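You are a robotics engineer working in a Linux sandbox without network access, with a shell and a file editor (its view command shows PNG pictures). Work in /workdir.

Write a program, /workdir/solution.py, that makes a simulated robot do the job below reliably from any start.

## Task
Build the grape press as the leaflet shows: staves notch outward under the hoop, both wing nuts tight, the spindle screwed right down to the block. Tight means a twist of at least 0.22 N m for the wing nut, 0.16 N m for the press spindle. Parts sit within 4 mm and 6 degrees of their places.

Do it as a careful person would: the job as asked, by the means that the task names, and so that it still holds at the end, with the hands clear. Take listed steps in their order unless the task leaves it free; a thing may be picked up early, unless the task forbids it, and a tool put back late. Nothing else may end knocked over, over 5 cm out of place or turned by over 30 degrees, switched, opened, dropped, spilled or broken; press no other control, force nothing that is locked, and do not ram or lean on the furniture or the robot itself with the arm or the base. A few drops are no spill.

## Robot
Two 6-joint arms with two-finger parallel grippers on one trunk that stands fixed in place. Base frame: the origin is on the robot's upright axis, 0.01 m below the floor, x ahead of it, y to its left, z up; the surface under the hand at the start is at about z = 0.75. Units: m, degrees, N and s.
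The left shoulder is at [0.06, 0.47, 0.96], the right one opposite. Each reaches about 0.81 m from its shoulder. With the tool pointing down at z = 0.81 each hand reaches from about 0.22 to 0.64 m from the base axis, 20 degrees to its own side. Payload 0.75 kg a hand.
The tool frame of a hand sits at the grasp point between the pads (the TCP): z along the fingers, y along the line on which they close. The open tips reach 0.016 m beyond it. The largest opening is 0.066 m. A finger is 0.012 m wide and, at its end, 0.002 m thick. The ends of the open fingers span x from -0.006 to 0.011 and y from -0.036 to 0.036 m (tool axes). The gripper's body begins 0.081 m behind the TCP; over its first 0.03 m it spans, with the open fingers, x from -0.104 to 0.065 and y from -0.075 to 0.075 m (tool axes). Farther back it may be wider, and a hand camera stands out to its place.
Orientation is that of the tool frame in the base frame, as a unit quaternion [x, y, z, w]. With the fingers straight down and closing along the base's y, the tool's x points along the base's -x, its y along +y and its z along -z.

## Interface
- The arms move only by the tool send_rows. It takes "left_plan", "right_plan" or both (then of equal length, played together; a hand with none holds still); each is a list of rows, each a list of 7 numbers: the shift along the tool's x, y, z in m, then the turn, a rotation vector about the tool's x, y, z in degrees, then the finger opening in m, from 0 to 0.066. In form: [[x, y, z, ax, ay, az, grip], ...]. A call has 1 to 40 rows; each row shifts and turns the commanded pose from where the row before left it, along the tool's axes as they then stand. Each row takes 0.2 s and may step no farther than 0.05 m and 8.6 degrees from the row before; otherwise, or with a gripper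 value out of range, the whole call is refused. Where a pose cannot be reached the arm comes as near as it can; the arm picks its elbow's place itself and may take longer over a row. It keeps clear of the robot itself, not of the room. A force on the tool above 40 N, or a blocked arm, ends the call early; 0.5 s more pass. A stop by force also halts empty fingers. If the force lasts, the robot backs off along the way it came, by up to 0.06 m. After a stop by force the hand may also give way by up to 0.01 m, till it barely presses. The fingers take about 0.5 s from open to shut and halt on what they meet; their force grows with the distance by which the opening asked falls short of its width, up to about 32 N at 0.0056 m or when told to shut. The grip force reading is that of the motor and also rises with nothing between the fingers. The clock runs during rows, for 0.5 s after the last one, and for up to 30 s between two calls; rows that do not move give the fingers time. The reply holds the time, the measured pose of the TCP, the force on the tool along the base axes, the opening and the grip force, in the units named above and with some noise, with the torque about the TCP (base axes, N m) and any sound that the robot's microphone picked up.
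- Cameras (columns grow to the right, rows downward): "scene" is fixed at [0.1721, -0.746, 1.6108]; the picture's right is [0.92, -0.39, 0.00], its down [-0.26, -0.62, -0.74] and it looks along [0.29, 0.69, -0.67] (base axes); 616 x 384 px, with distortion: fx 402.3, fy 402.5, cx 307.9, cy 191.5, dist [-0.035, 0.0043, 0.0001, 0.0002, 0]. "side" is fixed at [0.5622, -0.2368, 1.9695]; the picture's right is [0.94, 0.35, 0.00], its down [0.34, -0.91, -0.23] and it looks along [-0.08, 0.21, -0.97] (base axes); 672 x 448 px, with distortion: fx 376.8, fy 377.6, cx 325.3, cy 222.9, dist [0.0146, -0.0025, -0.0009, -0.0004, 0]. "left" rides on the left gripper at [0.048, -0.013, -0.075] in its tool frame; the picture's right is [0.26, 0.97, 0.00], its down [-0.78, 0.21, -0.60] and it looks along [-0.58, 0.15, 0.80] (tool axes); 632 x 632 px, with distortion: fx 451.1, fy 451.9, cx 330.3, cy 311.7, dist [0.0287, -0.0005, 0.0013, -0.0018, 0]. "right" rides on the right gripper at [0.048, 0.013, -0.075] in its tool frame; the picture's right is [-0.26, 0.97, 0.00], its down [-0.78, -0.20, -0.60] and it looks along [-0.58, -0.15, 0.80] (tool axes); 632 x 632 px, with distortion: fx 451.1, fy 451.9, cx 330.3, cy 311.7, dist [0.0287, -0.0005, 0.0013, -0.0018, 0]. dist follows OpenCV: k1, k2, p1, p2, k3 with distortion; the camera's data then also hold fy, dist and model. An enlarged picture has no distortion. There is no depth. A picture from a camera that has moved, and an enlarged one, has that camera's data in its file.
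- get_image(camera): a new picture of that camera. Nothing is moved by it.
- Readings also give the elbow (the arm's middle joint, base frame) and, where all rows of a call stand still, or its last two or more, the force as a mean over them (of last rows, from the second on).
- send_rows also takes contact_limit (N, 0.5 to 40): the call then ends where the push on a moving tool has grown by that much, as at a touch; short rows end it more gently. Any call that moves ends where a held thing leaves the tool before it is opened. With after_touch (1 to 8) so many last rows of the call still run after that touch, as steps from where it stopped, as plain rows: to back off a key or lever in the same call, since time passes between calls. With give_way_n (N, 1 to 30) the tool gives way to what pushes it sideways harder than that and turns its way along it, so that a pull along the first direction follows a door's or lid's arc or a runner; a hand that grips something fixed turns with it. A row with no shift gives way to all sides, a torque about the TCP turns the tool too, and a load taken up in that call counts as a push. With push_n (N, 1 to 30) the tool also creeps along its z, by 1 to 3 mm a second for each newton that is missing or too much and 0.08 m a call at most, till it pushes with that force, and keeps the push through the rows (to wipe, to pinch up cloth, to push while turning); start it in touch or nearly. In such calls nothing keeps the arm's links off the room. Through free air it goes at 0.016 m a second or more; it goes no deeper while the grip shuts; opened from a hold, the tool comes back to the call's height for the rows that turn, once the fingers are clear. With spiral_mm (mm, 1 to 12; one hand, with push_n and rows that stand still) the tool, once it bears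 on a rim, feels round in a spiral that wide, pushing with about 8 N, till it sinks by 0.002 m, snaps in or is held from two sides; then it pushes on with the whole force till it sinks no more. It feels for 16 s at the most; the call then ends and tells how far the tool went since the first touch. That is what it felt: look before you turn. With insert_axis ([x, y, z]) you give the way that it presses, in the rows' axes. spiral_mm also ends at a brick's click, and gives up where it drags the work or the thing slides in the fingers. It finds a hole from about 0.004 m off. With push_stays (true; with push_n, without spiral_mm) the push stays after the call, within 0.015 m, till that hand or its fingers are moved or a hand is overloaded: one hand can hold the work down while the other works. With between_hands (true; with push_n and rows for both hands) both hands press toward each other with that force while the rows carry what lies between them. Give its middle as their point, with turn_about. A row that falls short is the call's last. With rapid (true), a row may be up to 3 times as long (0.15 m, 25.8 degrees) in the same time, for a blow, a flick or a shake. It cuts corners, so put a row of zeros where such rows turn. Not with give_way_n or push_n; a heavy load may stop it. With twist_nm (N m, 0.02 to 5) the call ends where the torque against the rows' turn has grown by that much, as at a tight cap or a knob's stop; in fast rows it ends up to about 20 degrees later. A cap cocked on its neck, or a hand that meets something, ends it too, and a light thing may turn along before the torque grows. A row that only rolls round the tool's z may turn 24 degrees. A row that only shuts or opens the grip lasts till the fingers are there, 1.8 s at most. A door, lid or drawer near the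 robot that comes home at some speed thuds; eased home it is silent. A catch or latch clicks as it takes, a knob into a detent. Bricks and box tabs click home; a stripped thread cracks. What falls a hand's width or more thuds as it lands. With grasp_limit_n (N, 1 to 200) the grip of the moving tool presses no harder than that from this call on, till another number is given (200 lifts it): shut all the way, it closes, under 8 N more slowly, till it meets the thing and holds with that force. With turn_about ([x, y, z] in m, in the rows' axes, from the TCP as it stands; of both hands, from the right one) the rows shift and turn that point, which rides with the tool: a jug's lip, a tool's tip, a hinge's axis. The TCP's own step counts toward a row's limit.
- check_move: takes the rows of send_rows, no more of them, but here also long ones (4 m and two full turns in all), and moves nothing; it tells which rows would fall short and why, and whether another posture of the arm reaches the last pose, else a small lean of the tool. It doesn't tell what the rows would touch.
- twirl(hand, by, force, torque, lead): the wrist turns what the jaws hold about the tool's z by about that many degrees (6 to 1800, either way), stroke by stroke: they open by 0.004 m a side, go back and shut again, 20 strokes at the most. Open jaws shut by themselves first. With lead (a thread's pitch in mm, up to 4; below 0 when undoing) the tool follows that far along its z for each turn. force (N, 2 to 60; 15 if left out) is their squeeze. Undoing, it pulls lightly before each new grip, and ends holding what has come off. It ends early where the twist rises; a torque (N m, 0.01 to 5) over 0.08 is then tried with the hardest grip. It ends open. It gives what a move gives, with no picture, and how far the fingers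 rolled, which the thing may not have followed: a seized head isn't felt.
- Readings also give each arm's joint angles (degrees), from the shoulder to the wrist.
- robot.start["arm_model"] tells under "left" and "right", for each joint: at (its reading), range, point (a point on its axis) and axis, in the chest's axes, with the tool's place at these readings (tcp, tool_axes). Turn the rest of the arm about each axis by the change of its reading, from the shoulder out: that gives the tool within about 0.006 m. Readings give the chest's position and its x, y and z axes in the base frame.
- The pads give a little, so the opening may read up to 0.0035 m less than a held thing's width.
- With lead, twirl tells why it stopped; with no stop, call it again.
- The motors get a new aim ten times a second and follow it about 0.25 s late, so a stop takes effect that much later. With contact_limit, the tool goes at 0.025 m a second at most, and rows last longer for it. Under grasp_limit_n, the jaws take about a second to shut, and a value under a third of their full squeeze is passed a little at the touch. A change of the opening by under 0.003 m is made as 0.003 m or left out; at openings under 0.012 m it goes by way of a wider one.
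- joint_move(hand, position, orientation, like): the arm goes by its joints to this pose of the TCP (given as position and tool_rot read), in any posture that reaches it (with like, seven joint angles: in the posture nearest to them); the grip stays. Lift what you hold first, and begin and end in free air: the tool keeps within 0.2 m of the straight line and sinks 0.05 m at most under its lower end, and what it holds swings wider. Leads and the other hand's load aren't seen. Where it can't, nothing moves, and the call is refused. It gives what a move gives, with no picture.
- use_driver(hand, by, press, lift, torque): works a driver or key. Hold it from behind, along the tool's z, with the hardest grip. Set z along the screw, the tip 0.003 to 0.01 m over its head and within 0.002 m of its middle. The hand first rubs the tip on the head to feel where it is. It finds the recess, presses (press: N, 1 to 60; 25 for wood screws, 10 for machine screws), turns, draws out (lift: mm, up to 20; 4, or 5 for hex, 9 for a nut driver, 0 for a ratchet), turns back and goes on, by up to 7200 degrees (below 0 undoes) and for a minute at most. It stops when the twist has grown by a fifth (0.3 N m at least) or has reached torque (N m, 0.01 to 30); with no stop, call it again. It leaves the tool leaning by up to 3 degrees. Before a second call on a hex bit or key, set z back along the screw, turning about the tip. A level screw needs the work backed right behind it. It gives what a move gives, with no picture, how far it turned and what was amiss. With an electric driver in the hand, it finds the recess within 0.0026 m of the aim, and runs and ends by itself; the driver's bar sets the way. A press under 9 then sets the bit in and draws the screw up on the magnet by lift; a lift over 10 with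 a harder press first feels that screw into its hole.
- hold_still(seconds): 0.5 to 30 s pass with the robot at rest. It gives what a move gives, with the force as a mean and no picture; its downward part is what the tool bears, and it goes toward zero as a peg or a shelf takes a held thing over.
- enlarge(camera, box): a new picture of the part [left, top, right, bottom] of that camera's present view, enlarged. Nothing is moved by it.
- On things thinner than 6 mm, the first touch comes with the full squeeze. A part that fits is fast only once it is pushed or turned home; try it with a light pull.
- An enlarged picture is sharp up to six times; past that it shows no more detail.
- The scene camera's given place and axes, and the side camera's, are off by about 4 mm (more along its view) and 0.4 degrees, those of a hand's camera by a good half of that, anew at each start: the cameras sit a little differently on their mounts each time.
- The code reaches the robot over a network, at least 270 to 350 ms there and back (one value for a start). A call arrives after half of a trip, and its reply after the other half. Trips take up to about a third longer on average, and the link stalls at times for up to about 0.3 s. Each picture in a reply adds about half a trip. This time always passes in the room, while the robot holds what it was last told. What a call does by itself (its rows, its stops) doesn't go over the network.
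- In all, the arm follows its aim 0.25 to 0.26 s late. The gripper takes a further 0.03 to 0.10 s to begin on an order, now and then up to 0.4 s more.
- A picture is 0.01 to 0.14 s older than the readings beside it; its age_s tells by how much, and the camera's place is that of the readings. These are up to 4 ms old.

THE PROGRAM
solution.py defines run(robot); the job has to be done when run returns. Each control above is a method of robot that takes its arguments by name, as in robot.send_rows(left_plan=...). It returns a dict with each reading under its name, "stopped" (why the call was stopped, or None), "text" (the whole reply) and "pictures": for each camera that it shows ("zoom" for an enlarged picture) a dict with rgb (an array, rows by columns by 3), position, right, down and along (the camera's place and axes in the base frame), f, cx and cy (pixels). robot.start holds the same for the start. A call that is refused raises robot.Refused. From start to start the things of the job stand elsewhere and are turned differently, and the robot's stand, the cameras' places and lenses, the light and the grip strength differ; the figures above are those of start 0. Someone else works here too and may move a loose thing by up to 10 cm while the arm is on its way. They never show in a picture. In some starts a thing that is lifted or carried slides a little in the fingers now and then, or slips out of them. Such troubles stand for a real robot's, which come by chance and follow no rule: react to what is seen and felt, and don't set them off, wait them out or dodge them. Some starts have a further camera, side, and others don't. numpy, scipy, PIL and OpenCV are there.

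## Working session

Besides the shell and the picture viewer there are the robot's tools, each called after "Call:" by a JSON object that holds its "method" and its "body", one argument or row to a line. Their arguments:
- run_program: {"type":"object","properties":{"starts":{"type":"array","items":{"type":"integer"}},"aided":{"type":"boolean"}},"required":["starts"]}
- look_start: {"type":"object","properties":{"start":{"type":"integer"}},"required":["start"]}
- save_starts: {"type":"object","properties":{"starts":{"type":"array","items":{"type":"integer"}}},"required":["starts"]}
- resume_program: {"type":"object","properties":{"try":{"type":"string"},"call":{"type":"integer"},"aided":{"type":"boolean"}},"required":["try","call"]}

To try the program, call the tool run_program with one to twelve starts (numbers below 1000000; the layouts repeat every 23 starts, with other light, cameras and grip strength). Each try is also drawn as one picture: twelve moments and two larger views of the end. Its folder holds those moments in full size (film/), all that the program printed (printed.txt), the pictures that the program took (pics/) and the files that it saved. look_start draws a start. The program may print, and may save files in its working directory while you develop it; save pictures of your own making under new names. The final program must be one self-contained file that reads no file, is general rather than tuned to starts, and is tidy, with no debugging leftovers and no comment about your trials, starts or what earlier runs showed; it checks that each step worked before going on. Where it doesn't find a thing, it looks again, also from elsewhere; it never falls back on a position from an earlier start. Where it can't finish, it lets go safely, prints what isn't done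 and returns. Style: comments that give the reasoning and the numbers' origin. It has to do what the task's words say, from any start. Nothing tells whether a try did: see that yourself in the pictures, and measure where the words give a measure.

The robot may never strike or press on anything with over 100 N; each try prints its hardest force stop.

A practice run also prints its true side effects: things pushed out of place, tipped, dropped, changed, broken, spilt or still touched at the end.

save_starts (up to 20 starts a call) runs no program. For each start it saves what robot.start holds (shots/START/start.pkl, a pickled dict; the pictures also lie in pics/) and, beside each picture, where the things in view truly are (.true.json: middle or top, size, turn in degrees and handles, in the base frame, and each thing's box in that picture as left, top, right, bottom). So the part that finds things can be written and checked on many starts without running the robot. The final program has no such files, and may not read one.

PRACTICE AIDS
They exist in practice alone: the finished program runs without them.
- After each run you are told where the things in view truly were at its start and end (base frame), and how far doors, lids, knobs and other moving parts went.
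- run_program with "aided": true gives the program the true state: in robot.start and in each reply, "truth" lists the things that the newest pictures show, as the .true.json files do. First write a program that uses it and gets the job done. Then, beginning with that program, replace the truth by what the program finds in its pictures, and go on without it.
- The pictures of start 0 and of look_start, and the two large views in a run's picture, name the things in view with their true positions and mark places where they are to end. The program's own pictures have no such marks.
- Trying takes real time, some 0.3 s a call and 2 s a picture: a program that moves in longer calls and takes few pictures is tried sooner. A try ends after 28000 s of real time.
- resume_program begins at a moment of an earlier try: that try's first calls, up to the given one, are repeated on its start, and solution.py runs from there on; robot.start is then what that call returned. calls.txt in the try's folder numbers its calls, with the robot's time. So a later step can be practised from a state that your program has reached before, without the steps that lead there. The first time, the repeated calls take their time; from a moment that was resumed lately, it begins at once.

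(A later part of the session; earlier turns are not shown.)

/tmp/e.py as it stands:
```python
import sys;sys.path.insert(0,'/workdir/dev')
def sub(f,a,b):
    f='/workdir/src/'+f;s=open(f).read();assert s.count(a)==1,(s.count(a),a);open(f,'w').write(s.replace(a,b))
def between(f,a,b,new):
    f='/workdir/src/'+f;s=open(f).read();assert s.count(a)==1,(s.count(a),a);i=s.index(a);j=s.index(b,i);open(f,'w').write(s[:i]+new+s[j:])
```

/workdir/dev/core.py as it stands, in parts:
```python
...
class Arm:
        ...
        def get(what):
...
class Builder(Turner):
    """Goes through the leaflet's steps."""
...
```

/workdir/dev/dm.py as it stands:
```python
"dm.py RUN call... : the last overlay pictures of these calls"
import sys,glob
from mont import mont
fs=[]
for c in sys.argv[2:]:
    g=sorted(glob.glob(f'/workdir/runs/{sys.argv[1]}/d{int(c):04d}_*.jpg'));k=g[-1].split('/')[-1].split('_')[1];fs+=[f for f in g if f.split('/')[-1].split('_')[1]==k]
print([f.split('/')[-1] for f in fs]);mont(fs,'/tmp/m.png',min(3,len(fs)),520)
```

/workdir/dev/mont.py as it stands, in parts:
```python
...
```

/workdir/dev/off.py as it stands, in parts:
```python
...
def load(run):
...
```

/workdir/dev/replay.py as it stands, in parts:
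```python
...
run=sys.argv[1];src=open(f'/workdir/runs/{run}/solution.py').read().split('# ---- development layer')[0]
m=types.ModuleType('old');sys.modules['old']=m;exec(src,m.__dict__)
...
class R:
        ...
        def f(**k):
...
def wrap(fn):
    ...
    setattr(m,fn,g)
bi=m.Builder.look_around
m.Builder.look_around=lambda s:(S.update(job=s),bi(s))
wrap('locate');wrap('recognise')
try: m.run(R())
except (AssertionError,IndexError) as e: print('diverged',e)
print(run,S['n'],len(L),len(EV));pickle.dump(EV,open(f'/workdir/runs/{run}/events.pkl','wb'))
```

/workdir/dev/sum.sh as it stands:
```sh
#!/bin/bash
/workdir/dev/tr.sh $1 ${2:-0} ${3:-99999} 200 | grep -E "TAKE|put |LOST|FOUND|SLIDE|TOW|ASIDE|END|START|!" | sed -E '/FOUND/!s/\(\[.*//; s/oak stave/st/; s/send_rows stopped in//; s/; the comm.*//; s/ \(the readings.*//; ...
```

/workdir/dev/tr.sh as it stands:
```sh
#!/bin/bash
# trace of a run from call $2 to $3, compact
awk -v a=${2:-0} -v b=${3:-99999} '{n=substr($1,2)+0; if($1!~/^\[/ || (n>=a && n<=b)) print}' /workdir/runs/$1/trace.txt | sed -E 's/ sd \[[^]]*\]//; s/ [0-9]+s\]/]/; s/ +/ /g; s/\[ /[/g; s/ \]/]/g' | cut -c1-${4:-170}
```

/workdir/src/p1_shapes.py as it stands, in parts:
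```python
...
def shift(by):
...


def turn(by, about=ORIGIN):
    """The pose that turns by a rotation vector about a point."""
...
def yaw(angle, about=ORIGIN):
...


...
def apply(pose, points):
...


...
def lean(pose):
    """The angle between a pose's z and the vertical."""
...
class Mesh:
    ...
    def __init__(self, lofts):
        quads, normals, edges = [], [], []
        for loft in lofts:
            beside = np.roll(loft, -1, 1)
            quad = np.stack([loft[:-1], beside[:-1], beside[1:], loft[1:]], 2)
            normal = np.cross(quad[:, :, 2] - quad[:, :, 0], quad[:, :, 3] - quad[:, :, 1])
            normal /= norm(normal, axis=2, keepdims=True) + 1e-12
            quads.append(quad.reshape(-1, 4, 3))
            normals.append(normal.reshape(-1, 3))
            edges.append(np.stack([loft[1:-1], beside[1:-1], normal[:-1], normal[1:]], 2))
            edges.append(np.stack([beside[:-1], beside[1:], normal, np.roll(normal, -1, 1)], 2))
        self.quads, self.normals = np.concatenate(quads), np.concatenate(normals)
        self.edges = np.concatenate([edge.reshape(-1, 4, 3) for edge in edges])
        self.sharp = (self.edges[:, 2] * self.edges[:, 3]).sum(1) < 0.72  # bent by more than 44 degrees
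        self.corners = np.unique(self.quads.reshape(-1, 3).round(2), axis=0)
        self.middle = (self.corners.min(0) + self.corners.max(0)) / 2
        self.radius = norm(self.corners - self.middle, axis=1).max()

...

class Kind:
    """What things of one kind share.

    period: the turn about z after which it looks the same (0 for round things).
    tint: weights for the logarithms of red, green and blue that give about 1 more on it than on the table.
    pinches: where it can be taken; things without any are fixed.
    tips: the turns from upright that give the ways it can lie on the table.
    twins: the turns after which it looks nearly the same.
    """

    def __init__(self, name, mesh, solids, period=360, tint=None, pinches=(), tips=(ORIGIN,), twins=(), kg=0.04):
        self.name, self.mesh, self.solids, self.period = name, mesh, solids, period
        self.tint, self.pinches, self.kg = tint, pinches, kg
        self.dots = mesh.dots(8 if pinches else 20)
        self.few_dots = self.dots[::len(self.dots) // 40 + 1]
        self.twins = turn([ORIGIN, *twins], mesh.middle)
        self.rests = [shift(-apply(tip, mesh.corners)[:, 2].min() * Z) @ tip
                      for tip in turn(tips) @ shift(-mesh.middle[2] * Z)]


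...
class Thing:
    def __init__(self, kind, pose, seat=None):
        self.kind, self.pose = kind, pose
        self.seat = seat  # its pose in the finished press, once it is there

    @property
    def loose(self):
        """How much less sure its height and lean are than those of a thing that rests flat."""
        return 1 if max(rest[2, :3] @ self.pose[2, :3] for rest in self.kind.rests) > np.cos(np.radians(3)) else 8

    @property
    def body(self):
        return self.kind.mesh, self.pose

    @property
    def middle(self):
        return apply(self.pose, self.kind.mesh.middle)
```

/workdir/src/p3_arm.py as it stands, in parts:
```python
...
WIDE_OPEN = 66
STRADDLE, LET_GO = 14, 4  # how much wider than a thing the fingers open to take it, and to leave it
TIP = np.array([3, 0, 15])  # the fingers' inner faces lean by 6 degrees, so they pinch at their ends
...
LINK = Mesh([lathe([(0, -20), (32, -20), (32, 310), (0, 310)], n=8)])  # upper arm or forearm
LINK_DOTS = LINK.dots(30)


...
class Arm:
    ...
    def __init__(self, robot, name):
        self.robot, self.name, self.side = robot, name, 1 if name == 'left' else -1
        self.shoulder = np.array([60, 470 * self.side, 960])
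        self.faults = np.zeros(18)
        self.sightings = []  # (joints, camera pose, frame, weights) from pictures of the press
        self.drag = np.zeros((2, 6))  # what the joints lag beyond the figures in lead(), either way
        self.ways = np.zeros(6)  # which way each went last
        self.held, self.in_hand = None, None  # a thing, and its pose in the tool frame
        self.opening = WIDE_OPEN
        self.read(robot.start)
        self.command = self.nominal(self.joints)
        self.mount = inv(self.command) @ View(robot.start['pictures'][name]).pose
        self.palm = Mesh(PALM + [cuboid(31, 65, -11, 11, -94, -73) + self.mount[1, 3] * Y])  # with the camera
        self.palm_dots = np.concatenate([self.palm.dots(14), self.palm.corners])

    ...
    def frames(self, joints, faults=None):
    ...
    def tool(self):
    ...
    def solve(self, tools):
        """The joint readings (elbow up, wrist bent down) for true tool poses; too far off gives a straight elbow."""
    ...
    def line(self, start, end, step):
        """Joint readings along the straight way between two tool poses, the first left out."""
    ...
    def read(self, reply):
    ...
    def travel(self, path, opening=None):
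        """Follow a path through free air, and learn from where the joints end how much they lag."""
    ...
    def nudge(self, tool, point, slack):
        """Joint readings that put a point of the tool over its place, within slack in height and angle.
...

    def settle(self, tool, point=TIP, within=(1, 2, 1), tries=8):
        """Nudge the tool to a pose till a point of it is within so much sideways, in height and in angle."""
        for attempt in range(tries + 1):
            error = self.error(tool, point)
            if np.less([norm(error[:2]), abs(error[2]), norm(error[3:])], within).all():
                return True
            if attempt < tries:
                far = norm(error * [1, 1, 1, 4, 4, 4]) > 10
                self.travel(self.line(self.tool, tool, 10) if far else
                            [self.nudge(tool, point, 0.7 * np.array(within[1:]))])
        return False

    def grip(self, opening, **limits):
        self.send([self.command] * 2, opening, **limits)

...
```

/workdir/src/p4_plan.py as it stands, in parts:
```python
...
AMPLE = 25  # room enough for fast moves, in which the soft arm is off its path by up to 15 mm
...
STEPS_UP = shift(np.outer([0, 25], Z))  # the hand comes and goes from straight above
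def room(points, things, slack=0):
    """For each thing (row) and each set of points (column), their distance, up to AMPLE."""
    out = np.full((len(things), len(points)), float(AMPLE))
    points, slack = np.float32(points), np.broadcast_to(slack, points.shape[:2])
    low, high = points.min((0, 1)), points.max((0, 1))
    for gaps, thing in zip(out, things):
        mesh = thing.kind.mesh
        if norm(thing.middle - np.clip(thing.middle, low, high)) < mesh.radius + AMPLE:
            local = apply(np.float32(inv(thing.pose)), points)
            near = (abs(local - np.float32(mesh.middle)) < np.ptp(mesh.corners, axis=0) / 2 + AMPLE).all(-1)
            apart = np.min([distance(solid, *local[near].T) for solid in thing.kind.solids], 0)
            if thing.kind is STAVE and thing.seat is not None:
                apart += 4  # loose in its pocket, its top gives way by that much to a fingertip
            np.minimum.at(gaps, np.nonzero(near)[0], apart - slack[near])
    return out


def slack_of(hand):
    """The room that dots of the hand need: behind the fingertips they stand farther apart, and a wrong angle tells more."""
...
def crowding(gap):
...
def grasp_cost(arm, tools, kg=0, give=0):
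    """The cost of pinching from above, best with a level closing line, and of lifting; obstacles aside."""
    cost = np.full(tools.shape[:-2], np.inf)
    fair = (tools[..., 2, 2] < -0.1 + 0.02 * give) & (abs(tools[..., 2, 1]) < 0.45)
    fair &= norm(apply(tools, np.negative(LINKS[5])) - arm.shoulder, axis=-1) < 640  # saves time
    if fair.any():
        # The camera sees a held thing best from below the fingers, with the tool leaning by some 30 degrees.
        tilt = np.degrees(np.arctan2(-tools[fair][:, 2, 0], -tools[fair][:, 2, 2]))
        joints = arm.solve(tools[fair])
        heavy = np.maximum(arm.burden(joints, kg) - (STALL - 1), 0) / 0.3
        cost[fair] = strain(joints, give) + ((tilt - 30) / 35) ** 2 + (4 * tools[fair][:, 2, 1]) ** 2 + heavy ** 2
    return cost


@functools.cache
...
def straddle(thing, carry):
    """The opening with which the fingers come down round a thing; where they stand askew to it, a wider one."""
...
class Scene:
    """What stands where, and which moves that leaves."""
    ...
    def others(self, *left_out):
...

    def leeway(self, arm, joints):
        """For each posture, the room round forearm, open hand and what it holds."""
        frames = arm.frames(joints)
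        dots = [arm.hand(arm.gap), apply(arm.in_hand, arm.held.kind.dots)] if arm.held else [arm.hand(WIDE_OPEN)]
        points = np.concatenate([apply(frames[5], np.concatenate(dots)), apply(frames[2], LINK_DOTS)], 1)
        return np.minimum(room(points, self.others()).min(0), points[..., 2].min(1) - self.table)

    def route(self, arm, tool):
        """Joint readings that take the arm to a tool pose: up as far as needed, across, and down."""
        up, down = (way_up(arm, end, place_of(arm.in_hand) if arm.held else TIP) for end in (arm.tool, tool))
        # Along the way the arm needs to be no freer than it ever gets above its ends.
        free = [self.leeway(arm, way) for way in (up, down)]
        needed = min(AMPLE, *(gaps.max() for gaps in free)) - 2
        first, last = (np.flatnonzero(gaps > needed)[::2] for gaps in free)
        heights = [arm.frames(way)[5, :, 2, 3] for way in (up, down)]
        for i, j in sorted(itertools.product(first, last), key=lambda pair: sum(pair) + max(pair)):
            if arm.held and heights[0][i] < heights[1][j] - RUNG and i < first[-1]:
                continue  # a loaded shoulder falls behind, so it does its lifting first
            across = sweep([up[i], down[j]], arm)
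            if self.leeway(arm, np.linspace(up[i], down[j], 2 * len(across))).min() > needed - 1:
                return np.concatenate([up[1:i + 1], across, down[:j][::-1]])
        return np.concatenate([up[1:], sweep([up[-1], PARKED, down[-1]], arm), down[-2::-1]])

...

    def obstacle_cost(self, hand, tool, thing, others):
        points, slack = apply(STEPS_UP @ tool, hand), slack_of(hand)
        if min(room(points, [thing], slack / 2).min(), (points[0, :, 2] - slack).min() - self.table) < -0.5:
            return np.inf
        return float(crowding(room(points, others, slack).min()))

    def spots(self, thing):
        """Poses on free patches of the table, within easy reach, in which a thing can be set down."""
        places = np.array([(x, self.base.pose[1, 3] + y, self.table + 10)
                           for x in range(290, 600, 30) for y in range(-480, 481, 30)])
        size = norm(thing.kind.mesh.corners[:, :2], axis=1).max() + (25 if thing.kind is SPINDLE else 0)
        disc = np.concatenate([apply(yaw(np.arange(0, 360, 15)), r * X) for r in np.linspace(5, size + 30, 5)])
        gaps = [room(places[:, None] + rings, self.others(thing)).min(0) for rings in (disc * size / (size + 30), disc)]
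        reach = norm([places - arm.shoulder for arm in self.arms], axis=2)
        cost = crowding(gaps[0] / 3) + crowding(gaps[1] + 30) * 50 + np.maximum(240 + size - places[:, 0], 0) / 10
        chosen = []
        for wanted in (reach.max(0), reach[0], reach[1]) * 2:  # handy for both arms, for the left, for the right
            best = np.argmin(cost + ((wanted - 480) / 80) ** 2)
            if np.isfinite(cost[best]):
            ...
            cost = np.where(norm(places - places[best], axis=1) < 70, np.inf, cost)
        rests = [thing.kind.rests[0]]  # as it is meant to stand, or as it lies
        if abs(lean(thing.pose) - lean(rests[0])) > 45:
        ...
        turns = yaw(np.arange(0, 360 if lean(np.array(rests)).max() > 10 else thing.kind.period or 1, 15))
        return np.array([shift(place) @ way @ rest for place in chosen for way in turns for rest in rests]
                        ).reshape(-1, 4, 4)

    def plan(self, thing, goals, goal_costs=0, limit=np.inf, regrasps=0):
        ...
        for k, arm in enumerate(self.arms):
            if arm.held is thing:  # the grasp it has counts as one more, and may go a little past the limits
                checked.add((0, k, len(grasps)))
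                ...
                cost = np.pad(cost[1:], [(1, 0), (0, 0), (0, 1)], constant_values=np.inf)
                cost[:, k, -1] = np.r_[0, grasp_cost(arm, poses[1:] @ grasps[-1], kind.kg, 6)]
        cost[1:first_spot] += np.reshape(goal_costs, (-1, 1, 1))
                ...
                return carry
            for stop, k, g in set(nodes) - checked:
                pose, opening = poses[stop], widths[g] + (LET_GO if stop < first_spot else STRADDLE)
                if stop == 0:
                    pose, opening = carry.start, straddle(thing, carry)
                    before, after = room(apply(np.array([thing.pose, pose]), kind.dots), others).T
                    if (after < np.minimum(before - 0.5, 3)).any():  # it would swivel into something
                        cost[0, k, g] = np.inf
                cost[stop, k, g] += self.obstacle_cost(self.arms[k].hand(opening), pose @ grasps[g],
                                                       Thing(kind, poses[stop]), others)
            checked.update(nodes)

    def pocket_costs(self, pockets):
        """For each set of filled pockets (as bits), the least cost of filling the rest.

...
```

```bash
cd /workdir; cat > /tmp/ed2.py <<'E'
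exec(open('/tmp/e.py').read())
# forearm as an axis with a radius
sub('p3_arm.py','''LINK_DOTS = LINK.dots(30)
''','''FOREARM, FOREARM_RADIUS = np.outer(np.arange(0, 301, 15), Z), 38  # as thick as its motors
''')
sub('p4_plan.py','''< mesh.radius + AMPLE:''','''< mesh.radius + AMPLE + slack.max():''')
sub('p4_plan.py','''            near = (abs(local - np.float32(mesh.middle)) < np.ptp(mesh.corners, axis=0) / 2 + AMPLE).all(-1)
''','''            near = (abs(local - np.float32(mesh.middle)) - np.float32(mesh.half)).max(-1) < AMPLE + slack
''')
sub('p1_shapes.py','''        self.middle = (self.corners.min(0) + self.corners.max(0)) / 2
''','''        self.half = np.ptp(self.corners, axis=0) / 2
        self.middle = self.corners.min(0) + self.half
''')
sub('p4_plan.py','''    """For each thing (row) and each set of points (column), their distance, up to AMPLE."""''','''    """For each thing (row) and each set of points (column), their distance less some slack, up to AMPLE."""''')
between('p4_plan.py','    def leeway(','    def route(','''    def elbow_room(self, arm, joints):
        """For each posture, the room round the forearm."""
        return room(apply(arm.frames(joints)[2], FOREARM), self.others(), FOREARM_RADIUS).min(0)

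    def leeway(self, arm, joints):
        """For each posture, the room round forearm, open hand and what it holds."""
        dots = [arm.hand(arm.gap), apply(arm.in_hand, arm.held.kind.dots)] if arm.held else [arm.hand(WIDE_OPEN)]
        points = apply(arm.frames(joints)[5], np.concatenate(dots))
        return np.min([*room(points, self.others()), self.elbow_room(arm, joints), points[..., 2].min(1) - self.table], 0)

''')
between('p4_plan.py','    def obstacle_cost(','    def spots(','''    def obstacle_cost(self, arm, opening, tool, others):
        hand = arm.hand(opening)
        points, slack = apply(STEPS_UP @ tool, hand), slack_of(hand)
        if (points[0, :, 2] - slack).min() < self.table - 0.5:
            return np.inf
        return float(crowding(min(room(points, others, slack).min(), self.elbow_room(arm, arm.solve(tool[None]))[0] / 2)))

''')
between('p4_plan.py','            for stop, k, g in set(nodes) - checked:','            checked.update','''            for stop, k, g in set(nodes) - checked:
                arm, pose, opening = self.arms[k], poses[stop], widths[g] + (LET_GO if stop < first_spot else STRADDLE)
                if stop == 0:
                    pose, opening = carry.start, straddle(thing, carry)
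                    before, after = room(apply(np.array([thing.pose, pose]), kind.dots), others).T
                    if (after < np.minimum(before - 0.5, 3)).any():  # it would swivel into something
                        cost[0, k, g] = np.inf
                hand = arm.hand(opening)
                coming = room(apply(STEPS_UP @ pose @ grasps[g], hand), [Thing(kind, poses[stop])], slack_of(hand) / 2)
                cost[stop, k, g] += self.obstacle_cost(arm, opening, pose @ grasps[g], others)
                if coming.min() < -0.5 and g < len(doubts):  # the hand would brush the thing itself
                    cost[stop, k, g] = np.inf
''')
sub('p4_plan.py','''  # the grasp it has counts as one more, and may go a little past the limits''','''  # the grasp it has is a sure one: it costs half, and may pass the limits a little''')
sub('p4_plan.py','''grasps[-1], kind.kg, 6)]''','''grasps[-1], kind.kg, 6) / 2]''')
# spots
sub('p4_plan.py','''    def spots(self, thing):
        """Poses on free patches of the table, within easy reach, in which a thing can be set down."""''','''    def spots(self, thing, anyhow=False):
        """Poses on free patches of the table, within easy reach, in which a thing can be set down.

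        anyhow: leaning as it does now, though it may not stay so.
        """''')
between('p4_plan.py','        rests = [thing.kind.rests[0]]','        return np.array([shift(place)','''        rests = [grounded(thing.kind.mesh, thing.pose)] if anyhow else thing.rests
        turns = yaw(np.arange(0, 360 if lean(np.array(rests)).max() > 10 else thing.kind.period or 1, 15))
''')
sub('p1_shapes.py','''        self.rests = [shift(-apply(tip, mesh.corners)[:, 2].min() * Z) @ tip
                      for tip in turn(tips) @ shift(-mesh.middle[2] * Z)]
''','''        self.rests = np.array([grounded(mesh, tip) for tip in turn(tips)])
''')
sub('p1_shapes.py','''class Kind:
''','''def grounded(mesh, pose):
    """A pose shifted so that the mesh lies on the plane z = 0, over the origin."""
    return shift(-np.r_[apply(pose, mesh.middle[2] * Z)[:2], apply(pose, mesh.corners)[:, 2].min()]) @ pose


class Kind:
''')
between('p1_shapes.py','''    @property
    def loose(''','''    @property
    def body''','''    @property
    def rests(self):
        """The way to rest that is meant for it and, if it is nearer to another, that one."""
        alike = self.kind.rests[:, None] @ yaw(np.arange(0, 360, self.kind.period or 3))
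        likeness = alike[..., 2, :3] @ self.pose[2, :3]
        return [alike[k, likeness[k].argmax()] for k in np.unique([0, likeness.max(1).argmax()])]

    @property
    def loose(self):
        """How much less sure its height and lean are than those of a thing that rests flat."""
        return 1 if self.rests[-1][2, :3] @ self.pose[2, :3] > np.cos(np.radians(3)) else 8

''')
# balks
sub('p4_plan.py','''+ (4 * tools[fair][:, 2, 1]) ** 2 + heavy ** 2
''','''+ (4 * tools[fair][:, 2, 1]) ** 2 + heavy ** 2
        for balk in arm.balks:
            cost[fair] += 20 * (abs(joints - balk) < [3, 6, 12, 20, 15, 20]).all(-1)
''')
sub('p3_arm.py','''        self.opening = WIDE_OPEN
''','''        self.balks = []  # postures in which taking or placing has failed
        self.opening = WIDE_OPEN
''')
between('p3_arm.py','    def settle(','    def grip(','''    def settle(self, tool, point=TIP, within=(1, 2, 1)):
        """Nudge the tool to a pose till a point of it is within so much sideways, in height and in angle.

        Gives how far off that point stays.
        """
        misses = []
        for _ in range(8):
            error = self.error(tool, point)
            misses.append(norm(error * [1, 1, 1, 4, 4, 4]))
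            blocked = len(misses) > 2 and misses[-1] > max(10, 0.7 * misses[-3])
            if blocked or np.less([norm(error[:2]), abs(error[2]), norm(error[3:])], within).all():
                break
            self.travel(self.line(self.tool, tool, 10) if misses[-1] > 10 else
                        [self.nudge(tool, point, 0.7 * np.array(within[1:]))])
        return norm(self.error(tool, point)[:3])

''')
E
python3 /tmp/ed2.py; sleep 240; cat /tmp/r0 /tmp/r1; grep -h "settle False" runs/038_start{3,2,25,41,38}/trace.txt | cut -c1-110 | head -40
```

```text
diverged (143, 'get_image', 'send_rows')
038_start34 143 1747 7
[193 392s]    settle False 8 [-1.2 -0.1 -1.   0.2  0.1  0.1] q [40.4 36.4 72.8  2.3 41.  -3.9]
[541 1022s]    settle False 8 [ 1.   0.   0.8  0.2 -0.3 -0.2] q [ 34.7  32.6  77.4   3.6  47.5 -10.1]
[233 418s]    settle False 8 [-0.6  0.7  0.7 -0.2 -0.1 -0.1] q [ 49.2  38.1  84.9  35.9  36.1 -61.7]
[484 854s]    settle False 8 [-1.1 -0.4  1.4 -0.4  0.6  0.2] q [ 20.8  46.8  56.6  38.1  61.9 -77.8]
[442 768s]    settle False 8 [-1.  -0.3  0.3  0.2 -0.   0.1] q [ 34.1  34.3  74.5  32.8  59.  -73.4]
[628 1088s]    settle False 8 [-1.2  0.5 -1.5  0.2  0.1  0. ] q [ 50.5  52.3  67.   29.1  55.  -83.8]
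[910 1572s]    settle False 8 [ 1.1  0.6  2.   0.2 -0.4 -0.3] q [ 48.4  41.7  58.1  10.6  26.9 -14.6]
[1148 2193s]    settle False 8 [-1.1  0.2 -0.8  0.5  0.9  0.1] q [35.  32.6 61.9 -7.5 74.9 43.6]
[314 571s]    settle False 8 [-0.1 -1.  -0.4  0.  -0.1  0.3] q [ 49.7  48.6  59.3 -55.8  42.5  80.3]
[429 766s]    settle False 8 [ 0.3  1.2 -0.2 -0.   0.3  0.1] q [ 40.3  47.7  57.3  47.3  46.5 -66.8]
[538 941s]    settle False 8 [ 0.6  0.1  1.4 -0.1 -0.1  0.2] q [ 36.   52.4  39.2   4.9  66.4 -11.5]
[598 1029s]    settle False 8 [ 0.8 -0.2  0.6  0.1 -0.3 -0.1] q [ 49.2  36.4  76.1 -16.7  25.5  24.7]
[611 1045s]    settle False 8 [-0.1 -0.7  0.2 -0.1  0.1 -0.1] q [ 48.9  37.9  72.1 -11.7  30.6  20.2]
[624 1060s]    settle False 8 [-0.2  0.8 -0.8  0.4 -0.   0.1] q [ 49.2  36.9  75.  -15.8  27.2  24.1]
[650 1091s]    settle False 8 [ 0.9  0.4 -0.3  0.  -0.2  0. ] q [ 49.1  36.7  75.2 -15.7  27.   24. ]
[335 713s]    settle False 8 [ 1.   0.1  0.6  0.2 -0.3  0.2] q [40.1 51.4 51.2  4.9 33.5 -6. ]
```

```bash
cd /workdir; pkill -f replay.py; sleep 1; pkill -f replay.py; cat /tmp/r1; ls runs/038_start34 runs/038_start38 | grep '^ck_' | tr '\n' ' '; python3 - <<'E'
s=open('dev/replay.py').read()
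i=s.index("bi=m.Builder");
s=s[:i]+'''wrap('locate');wrap('recognise')
import glob
cks=sorted(int(f.split('_')[-1][:-4]) for f in glob.glob(f'/workdir/runs/{run}/ck_*.pkl'));K={k.name:k for k in vars(m).values() if isinstance(k,m.Kind)}
class Done(Exception): pass
_i=m.Builder.install
def install(s,kind,goals,*a):
    if kind is not m.STAVE and any(t.kind is kind and t.seat is not None and m.norm(t.seat[:3,3]-goals[0][:3,3])<20 for t in s.scene.things): return
    _i(s,kind,goals,*a);raise Done
m.Builder.install=install
def restore(job):
    d=pickle.load(open(f'/workdir/runs/{run}/ck_{S["n"]}.pkl','rb'));T=[m.Thing(K[t['kind']],t['pose'],t['seat']) for t in d['things']];S['job']=job
    job.scene=m.Scene(job.arms,T[0]);job.scene.things=T;job.__dict__.update(d['job'])
    for a,x in zip(job.arms,d['arms']): a.__dict__.update(x)
m.Builder.look_around=restore
for c in cks:
    if c<int(sys.argv[2]): continue
    S['n']=c
    try: m.run(R())
    except Done: pass
    except (AssertionError,IndexError,KeyError) as e: print('diverged',e)
    print(run,c,S['n'],len(EV),flush=True)
pickle.dump(EV,open(f'/workdir/runs/{run}/events.pkl','wb'))
'''
open('dev/replay.py','w').write(s)
E
(dev/py replay.py 038_start34 300 > /tmp/r0 2>&1 &) ; (dev/py replay.py 038_start38 200 > /tmp/r1 2>&1 &); sleep 400; cat /tmp/r0 /tmp/r1
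```

```text
ck_100.pkl ck_151.pkl ck_194.pkl ck_234.pkl ck_300.pkl ck_506.pkl ck_546.pkl ck_595.pkl ck_726.pkl ck_100.pkl ck_136.pkl ck_206.pkl ck_244.pkl ck_346.pkl ck_385.pkl ck_448.pkl ck_496.pkl ck_535.pkl ck_975.pkl diverged (414, 'joint_move', 'get_image')
038_start34 300 414 12
038_start34 506 546 20
038_start34 546 595 28
diverged index 2 is out of bounds for axis 0 with size 2
038_start34 595 595 28
diverged index 2 is out of bounds for axis 0 with size 1
038_start34 726 726 28
038_start38 206 244 8
diverged (247, 'enlarge', 'get_image')
038_start38 244 247 9
038_start38 346 385 17
038_start38 385 448 31
038_start38 448 496 39
diverged index 2 is out of bounds for axis 0 with size 2
038_start38 496 496 39
diverged index 2 is out of bounds for axis 0 with size 1
038_start38 535 535 39
Traceback (most recent call last):
  File "/workdir/dev/replay.py", line 53, in <module>
    try: m.run(R())
         ~~~~~^^^^^
  File "<string>", line 1975, in run
  File "<string>", line 1933, in stand_staves
  File "<string>", line 1232, in pocket_costs
  File "<string>", line 1124, in reach_costs
ValueError: cannot reshape array of size 0 into shape (0,newaxis,4,4)
```

```bash
cd /workdir; rm dev/replay.py; dev/sum.sh 038_start38 535 | cut -c1-170;  dev/sum.sh 038_start34 726 | grep -v '!' | cut -c1-150; python3 -c "
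import pickle
L=pickle.load(open('/workdir/runs/038_start38/log.pkl','rb'))
for l in L[740:752]:
    for t in l[2].get('truth',[]):
        if t['tilt']>50 and 'stave' in t['name']: print(l[3],t)
" | tail -1
```

```text
[542] st right 34.2 swivel 0 [-1.5 0. 74.] tilt 30 cost 38.5 final False at [-254.6 33.9 7.5 90.1 54.]  >15
[572] LOST st [-133.6 -229.6 7. 90. 106.6] ['fetch', 'inspect']
[586] FOUND st [-133.2 -231.5 6.3 90.1 2.] ([0.40, -0.21, 0.74], 15.0, 90, [0.73, 0.75])
[592] st right 34.2 swivel 0 [-4.3 0. 89.] tilt 38 cost 30.5 final True at [-133.4 -232.4 5.8 90.3 6.4]  >11
[620] st right 34.2 swivel 0 [-4.3 0. 89.] tilt 37 cost 30.4 final True at [-298.8 65.5 6.4 90. -147.3] 
[627] LOST st [-299. 66. 6.1 90. -153.1] ['fetch', 'take', 'check_place']
[641] FOUND st [-298.1 65.5 6.9 89.8 -117.] ([0.28, -0.00, 0.74], -149.0, 90, [0.73, 0.75])
[645] st right 34.2 swivel 0 [-4.3 0. 89.] tilt 37 cost 30.4 final True at [-298.5 65.2 6.6 89.9 -136.5] 
[651] LOST st [-298.9 66.2 6.5 89.9 -143.6] ['fetch', 'take', 'check_place']
[665] FOUND st [-298.1 65.4 6.9 89.8 -112.2] ([0.28, -0.00, 0.74], -149.0, 90, [0.73, 0.75])
[669] st right 34.2 swivel 0 [-4.3 0. 89.] tilt 37 cost 30.4 final True at [-298.6 65.2 6.5 89.9 -137.5] 
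[674] LOST st [-298.9 66.2 6.3 89.9 -140.4] ['fetch', 'take', 'check_place']
[688] FOUND st [-298.1 65.5 6.8 89.8 -115.1] ([0.28, -0.00, 0.74], -149.0, 90, [0.73, 0.75])
[692] st right 34.2 swivel 0 [-4.3 0. 89.] tilt 37 cost 30.4 final True at [-298.8 65.5 6.9 89.9 -137.3] 
[697] LOST st [-299. 66.1 6.4 90. -145.9] ['fetch', 'take', 'check_place']
[711] FOUND st [-298.2 65.4 7. 89.8 -117.3] ([0.28, -0.00, 0.74], -149.0, 90, [0.73, 0.75])
[715] st right 34.2 swivel 0 [-4.3 0. 89.] tilt 37 cost 30.4 final True at [-298.8 65.1 6.5 89.9 -136.8] 
[720] LOST st [-297.5 67. 7.2 89.9 -139.] ['fetch', 'take', 'check_place']
[734] FOUND st [-298.1 65.4 6.8 89.8 -113.4] ([0.28, -0.00, 0.74], -149.0, 90, [0.73, 0.75])
[738] st right 34.2 swivel 0 [-4.3 0. 89.] tilt 37 cost 30.4 final True at [-298.7 65.2 6.5 89.9 -134.8]  >9
[768] LOST st [-272.3 22. -1. 0. 106.6] ['fetch', 'inspect']
[782] FOUND st [-272.9 -2.1 7.1 90.1 -140.5] ([0.27, 0.01, 0.74], -171.0, 90, [0.73, 0.75])
[786] st right 34.2 swivel 0 [-1.5 0. 74.] tilt 30 cost 38.9 final False at [-273.2 -3.4 7.4 90.2 -144.2]  >9
[812] st right 34.2 swivel 0 [-4.3 0. 89.] tilt 37 cost 30.4 final True at [-130.8 -228.4 8.3 89.9 -172.1]  >14
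[841] st right 34.2 swivel 0 [-4.3 0. 89.] tilt 38 cost 30.4 final True at [-283.9 59.8 7.6 90.1 28.2] 
[846] LOST st [-284.1 60.1 7.5 90. 19.8] ['fetch', 'take', 'check_place']
[860] FOUND st [-283.7 61.2 6.8 89.8 -14.] ([0.28, -0.01, 0.74], 13.0, 90, [0.73, 0.75])
[864] st right 34.2 swivel 0 [-1.5 0. 74.] tilt 30 cost 38.6 final False at [-259. -33.1 7.7 90.1 2.4]  >8
[888] LOST st [-132.9 -228. 7. 90. 106.6] ['fetch', 'inspect']
[902] FOUND st [-160.6 -134.4 6.5 89.8 -7.] ([0.40, -0.21, 0.74], 15.0, 90, [0.73, 0.75])
[906] st right 34.2 swivel 0 [-4.3 0. 89.] tilt 37 cost 30.4 final True at [-161. -134.3 6. 89.9 8.5]  >14
[937] st right 34.2 swivel 0 [-4.3 0. 89.] tilt 52 cost 35.9 final True at [-272.7 21.1 -0.5 0.2 106.3]  >22
[982] iron hoop left 4.1 swivel 0 [59.9 7.9 7.] tilt 38 cost 9.0 final False at [153.8 334.2 0.5 0.5 108.3] 
[993] ASIDE iron hoop
[993] ASIDE iron hoop
[993] END real 2613 cpu 624

[732] st right 34.2 swivel 0 [-4.3 0. 89.] tilt 30 cost 33.1 final True at [-88.7 -149. 6.7 90.3 61.7]  >9
[757] st right 34.2 swivel 0 [-1.5 0. 74.] tilt 30 cost 53.8 final False at [-251.9 1.1 9.1 90.1 174.]  F F F F F F F F F F F F F F F F
[960] put False 194
[970] st right 34.2 swivel 0 [-4.3 0. 89.] tilt 30 cost 32.6 final True at [-207.1 -90.9 8.4 90.3 29.8] 
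[974] LOST st [-206.9 -92.2 7.4 90.1 14.] ['fetch', 'take', 'check_place']
[1040] FOUND st [-206.8 -90.9 6.5 89.9 -13.6] ([0.37, -0.18, 0.74], 12.0, 90, [0.73, 0.75])
[1046] st right 34.2 swivel 0 [-4.3 0. 89.] tilt 30 cost 32.6 final True at [-190.8 -187.1 7.4 90.2 -12.3]  >14
[1075] st right 34.2 swivel 0 [-4.3 0. 89.] tilt 30 cost 32.6 final True at [-293. 87.2 6.8 90.1 37.7]  >7
[1097] st right 34.2 swivel 0 [-4.3 0. 89.] tilt 30 cost 32.6 final True at [-294. 90.2 6.7 90.1 44.2]  >7
[1120] st right 34.2 swivel 0 [-4.3 0. 89.] tilt 30 cost 32.6 final True at [-295.3 87.2 6.9 90. 28.3]  >10
[1146] st right 34.2 swivel 0 [-1.5 -0. 45.] tilt 15 cost 51.7 final False at [-251.5 3.1 8.5 90.1 86.9] 
[1153] LOST st [-250.5 7.2 56.4 89.5 -122.1] ['fetch', 'take', 'travel', 'follow', 'send']
[1167] FOUND st [-292.7 96.6 6.5 89.9 -134.3] ([0.29, 0.00, 0.74], 29.0, 90, [0.73, 0.75])
[1173] st right 34.2 swivel 0 [-1.5 -0. 45.] tilt 15 cost 51.4 final False at [-249.9 8.9 8.8 90.2 92.4]  >12
[1201] LOST st [-194.4 -138.4 -1. 0. 116.7] ['fetch', 'inspect']
[1215] FOUND st [-188.8 -150.3 7.7 90. 30.2] ([0.40, -0.23, 0.74], -152.0, 90, [0.73, 0.75])
[1219] st right 34.2 swivel 0 [-4.3 -0. 89.] tilt 15 cost 45.8 final False at [-146.4 -237.1 7.1 90. 29.1]  >8
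[1244] st right 34.2 swivel 0 [-4.3 0. 89.] tilt 45 cost 34.4 final True at [-192.8 -141.9 0.5 0.1 -61.6]  >10
[1269] st right 34.2 swivel 0 [-4.3 0. 89.] tilt 45 cost 34.4 final True at [-274.7 45.6 0.3 0.3 101.4]  >9
[1298] st right 34.2 swivel 0 [-4.3 0. 89.] tilt 45 cost 34.4 final True at [-273.2 46.1 0.6 0.3 101.4] 
[1306] LOST st [-273.6 42.6 43.6 0.1 101.4] ['fetch', 'take', 'travel', 'follow', 'send']
[1320] FOUND st [-272.9 38. -1.3 0.2 102.2] ([0.28, -0.01, 0.78], 105.0, 0, [0.74, 0.83])
[1324] st right 34.2 swivel 0 [-4.3 0. 89.] tilt 45 cost 34.4 final True at [-272.8 37.4 0.6 0.3 101.7]  F F F F F
[1603] put False 270
[1603] ASIDE st >8
[1618] st right 34.2 swivel 0 [-4.3 0. 89.] tilt 45 cost 34.7 final True at [-276.3 45.2 0.2 0.3 90.9]  >9
[1642] st right 34.2 swivel 0 [-4.3 0. 89.] tilt 45 cost 34.4 final True at [-274. 47.5 0.5 0.3 101.2]  >13
[1673] st right 34.2 swivel 0 [-4.3 0. 89.] tilt 45 cost 34.4 final True at [-273.3 47. 0.5 0.3 101.3]  >10
[1698] st right 34.2 swivel 0 [-4.3 0. 89.] tilt 45 cost 34.4 final True at [-274.3 47.6 0.5 0.3 101.2] 
[1728] LOST st [49.7 -6. 80.6 2. 0.2] ['put', 'bring', 'settle', 'travel', 'follow', 'send']
[1744] FOUND st [47.7 2.3 26.5 3.9 -6.5] ([0.6, 0.00, 0.82], 48.0, 0, [0.77, 0.87])
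[1746] END real 3561 cpu 614
751 {'name': 'oak stave', 'centre': [0.287, -0.002, 0.79], 'size': [0.014, 0.035, 0.095], 'yaw': -153.0, 'tilt': 90, 'foot_top_z': [0.781, 0.798]}
```

```bash
cd /workdir; rm -f /tmp/m.png; ls runs/038_start38 | grep -E '^d0(5[4-9]|6|7|8)' | cut -c1-5,10-22 | uniq | tr '\n' ' '; dev/py dm.py 038_start38 625 627 651 752 755 825
```

```text
d0545_check_place0 d0547_check_place0 d0550_check_hold0. d0553_check_hold0. d0558_check_hold0. d0561_check_hold0. d0565_check_hold0. d0595_check_place0 d0598_check_place0 d0602_check_hold0. d0606_check_hold0. d0613_check_hold0. d0623_check_place0 d0627_check_place0 d0648_check_place0 d0651_check_place0 d0672_check_place0 d0674_check_place0 d0695_check_place0 d0697_check_place0 d0718_check_place0 d0720_check_place0 d0741_check_place0 d0744_check_place0 d0752_check_hold0. d0755_check_hold0. d0761_check_hold0. d0789_check_place0 d0791_check_place0 d0796_check_hold0. d0799_check_hold0. d0805_check_hold0. d0814_check_place0 d0816_check_place0 d0820_check_hold0. d0825_check_hold0. d0834_check_hold0. d0844_check_place0 d0846_check_place0 d0867_check_place0 d0869_check_place0 d0873_check_hold0. d0876_check_hold0. d0881_check_hold0. Traceback (most recent call last):
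  File "/workdir/dev/dm.py", line 6, in <module>
    g=sorted(glob.glob(f'/workdir/runs/{sys.argv[1]}/d{int(c):04d}_*.jpg'));k=g[-1].split('/')[-1].split('_')[1];fs+=[f for f in g if f.split('/')[-1].split('_')[1]==k]
                                                                              ~^^^^
IndexError: list index out of range
```

View /tmp/m.png

```text
The path /tmp/m.png does not exist. Please provide a valid path.
```

```bash
cd /workdir; rm -f /tmp/m.png; dev/py dm.py 038_start38 623 627 550 752 755 825
```

```text
['d0623_122_check_place0.jpg', 'd0627_123_check_place0.jpg', 'd0550_104_check_hold0.jpg', 'd0752_135_check_hold0.jpg', 'd0755_137_check_hold0.jpg', 'd0825_154_check_hold0.jpg']
```

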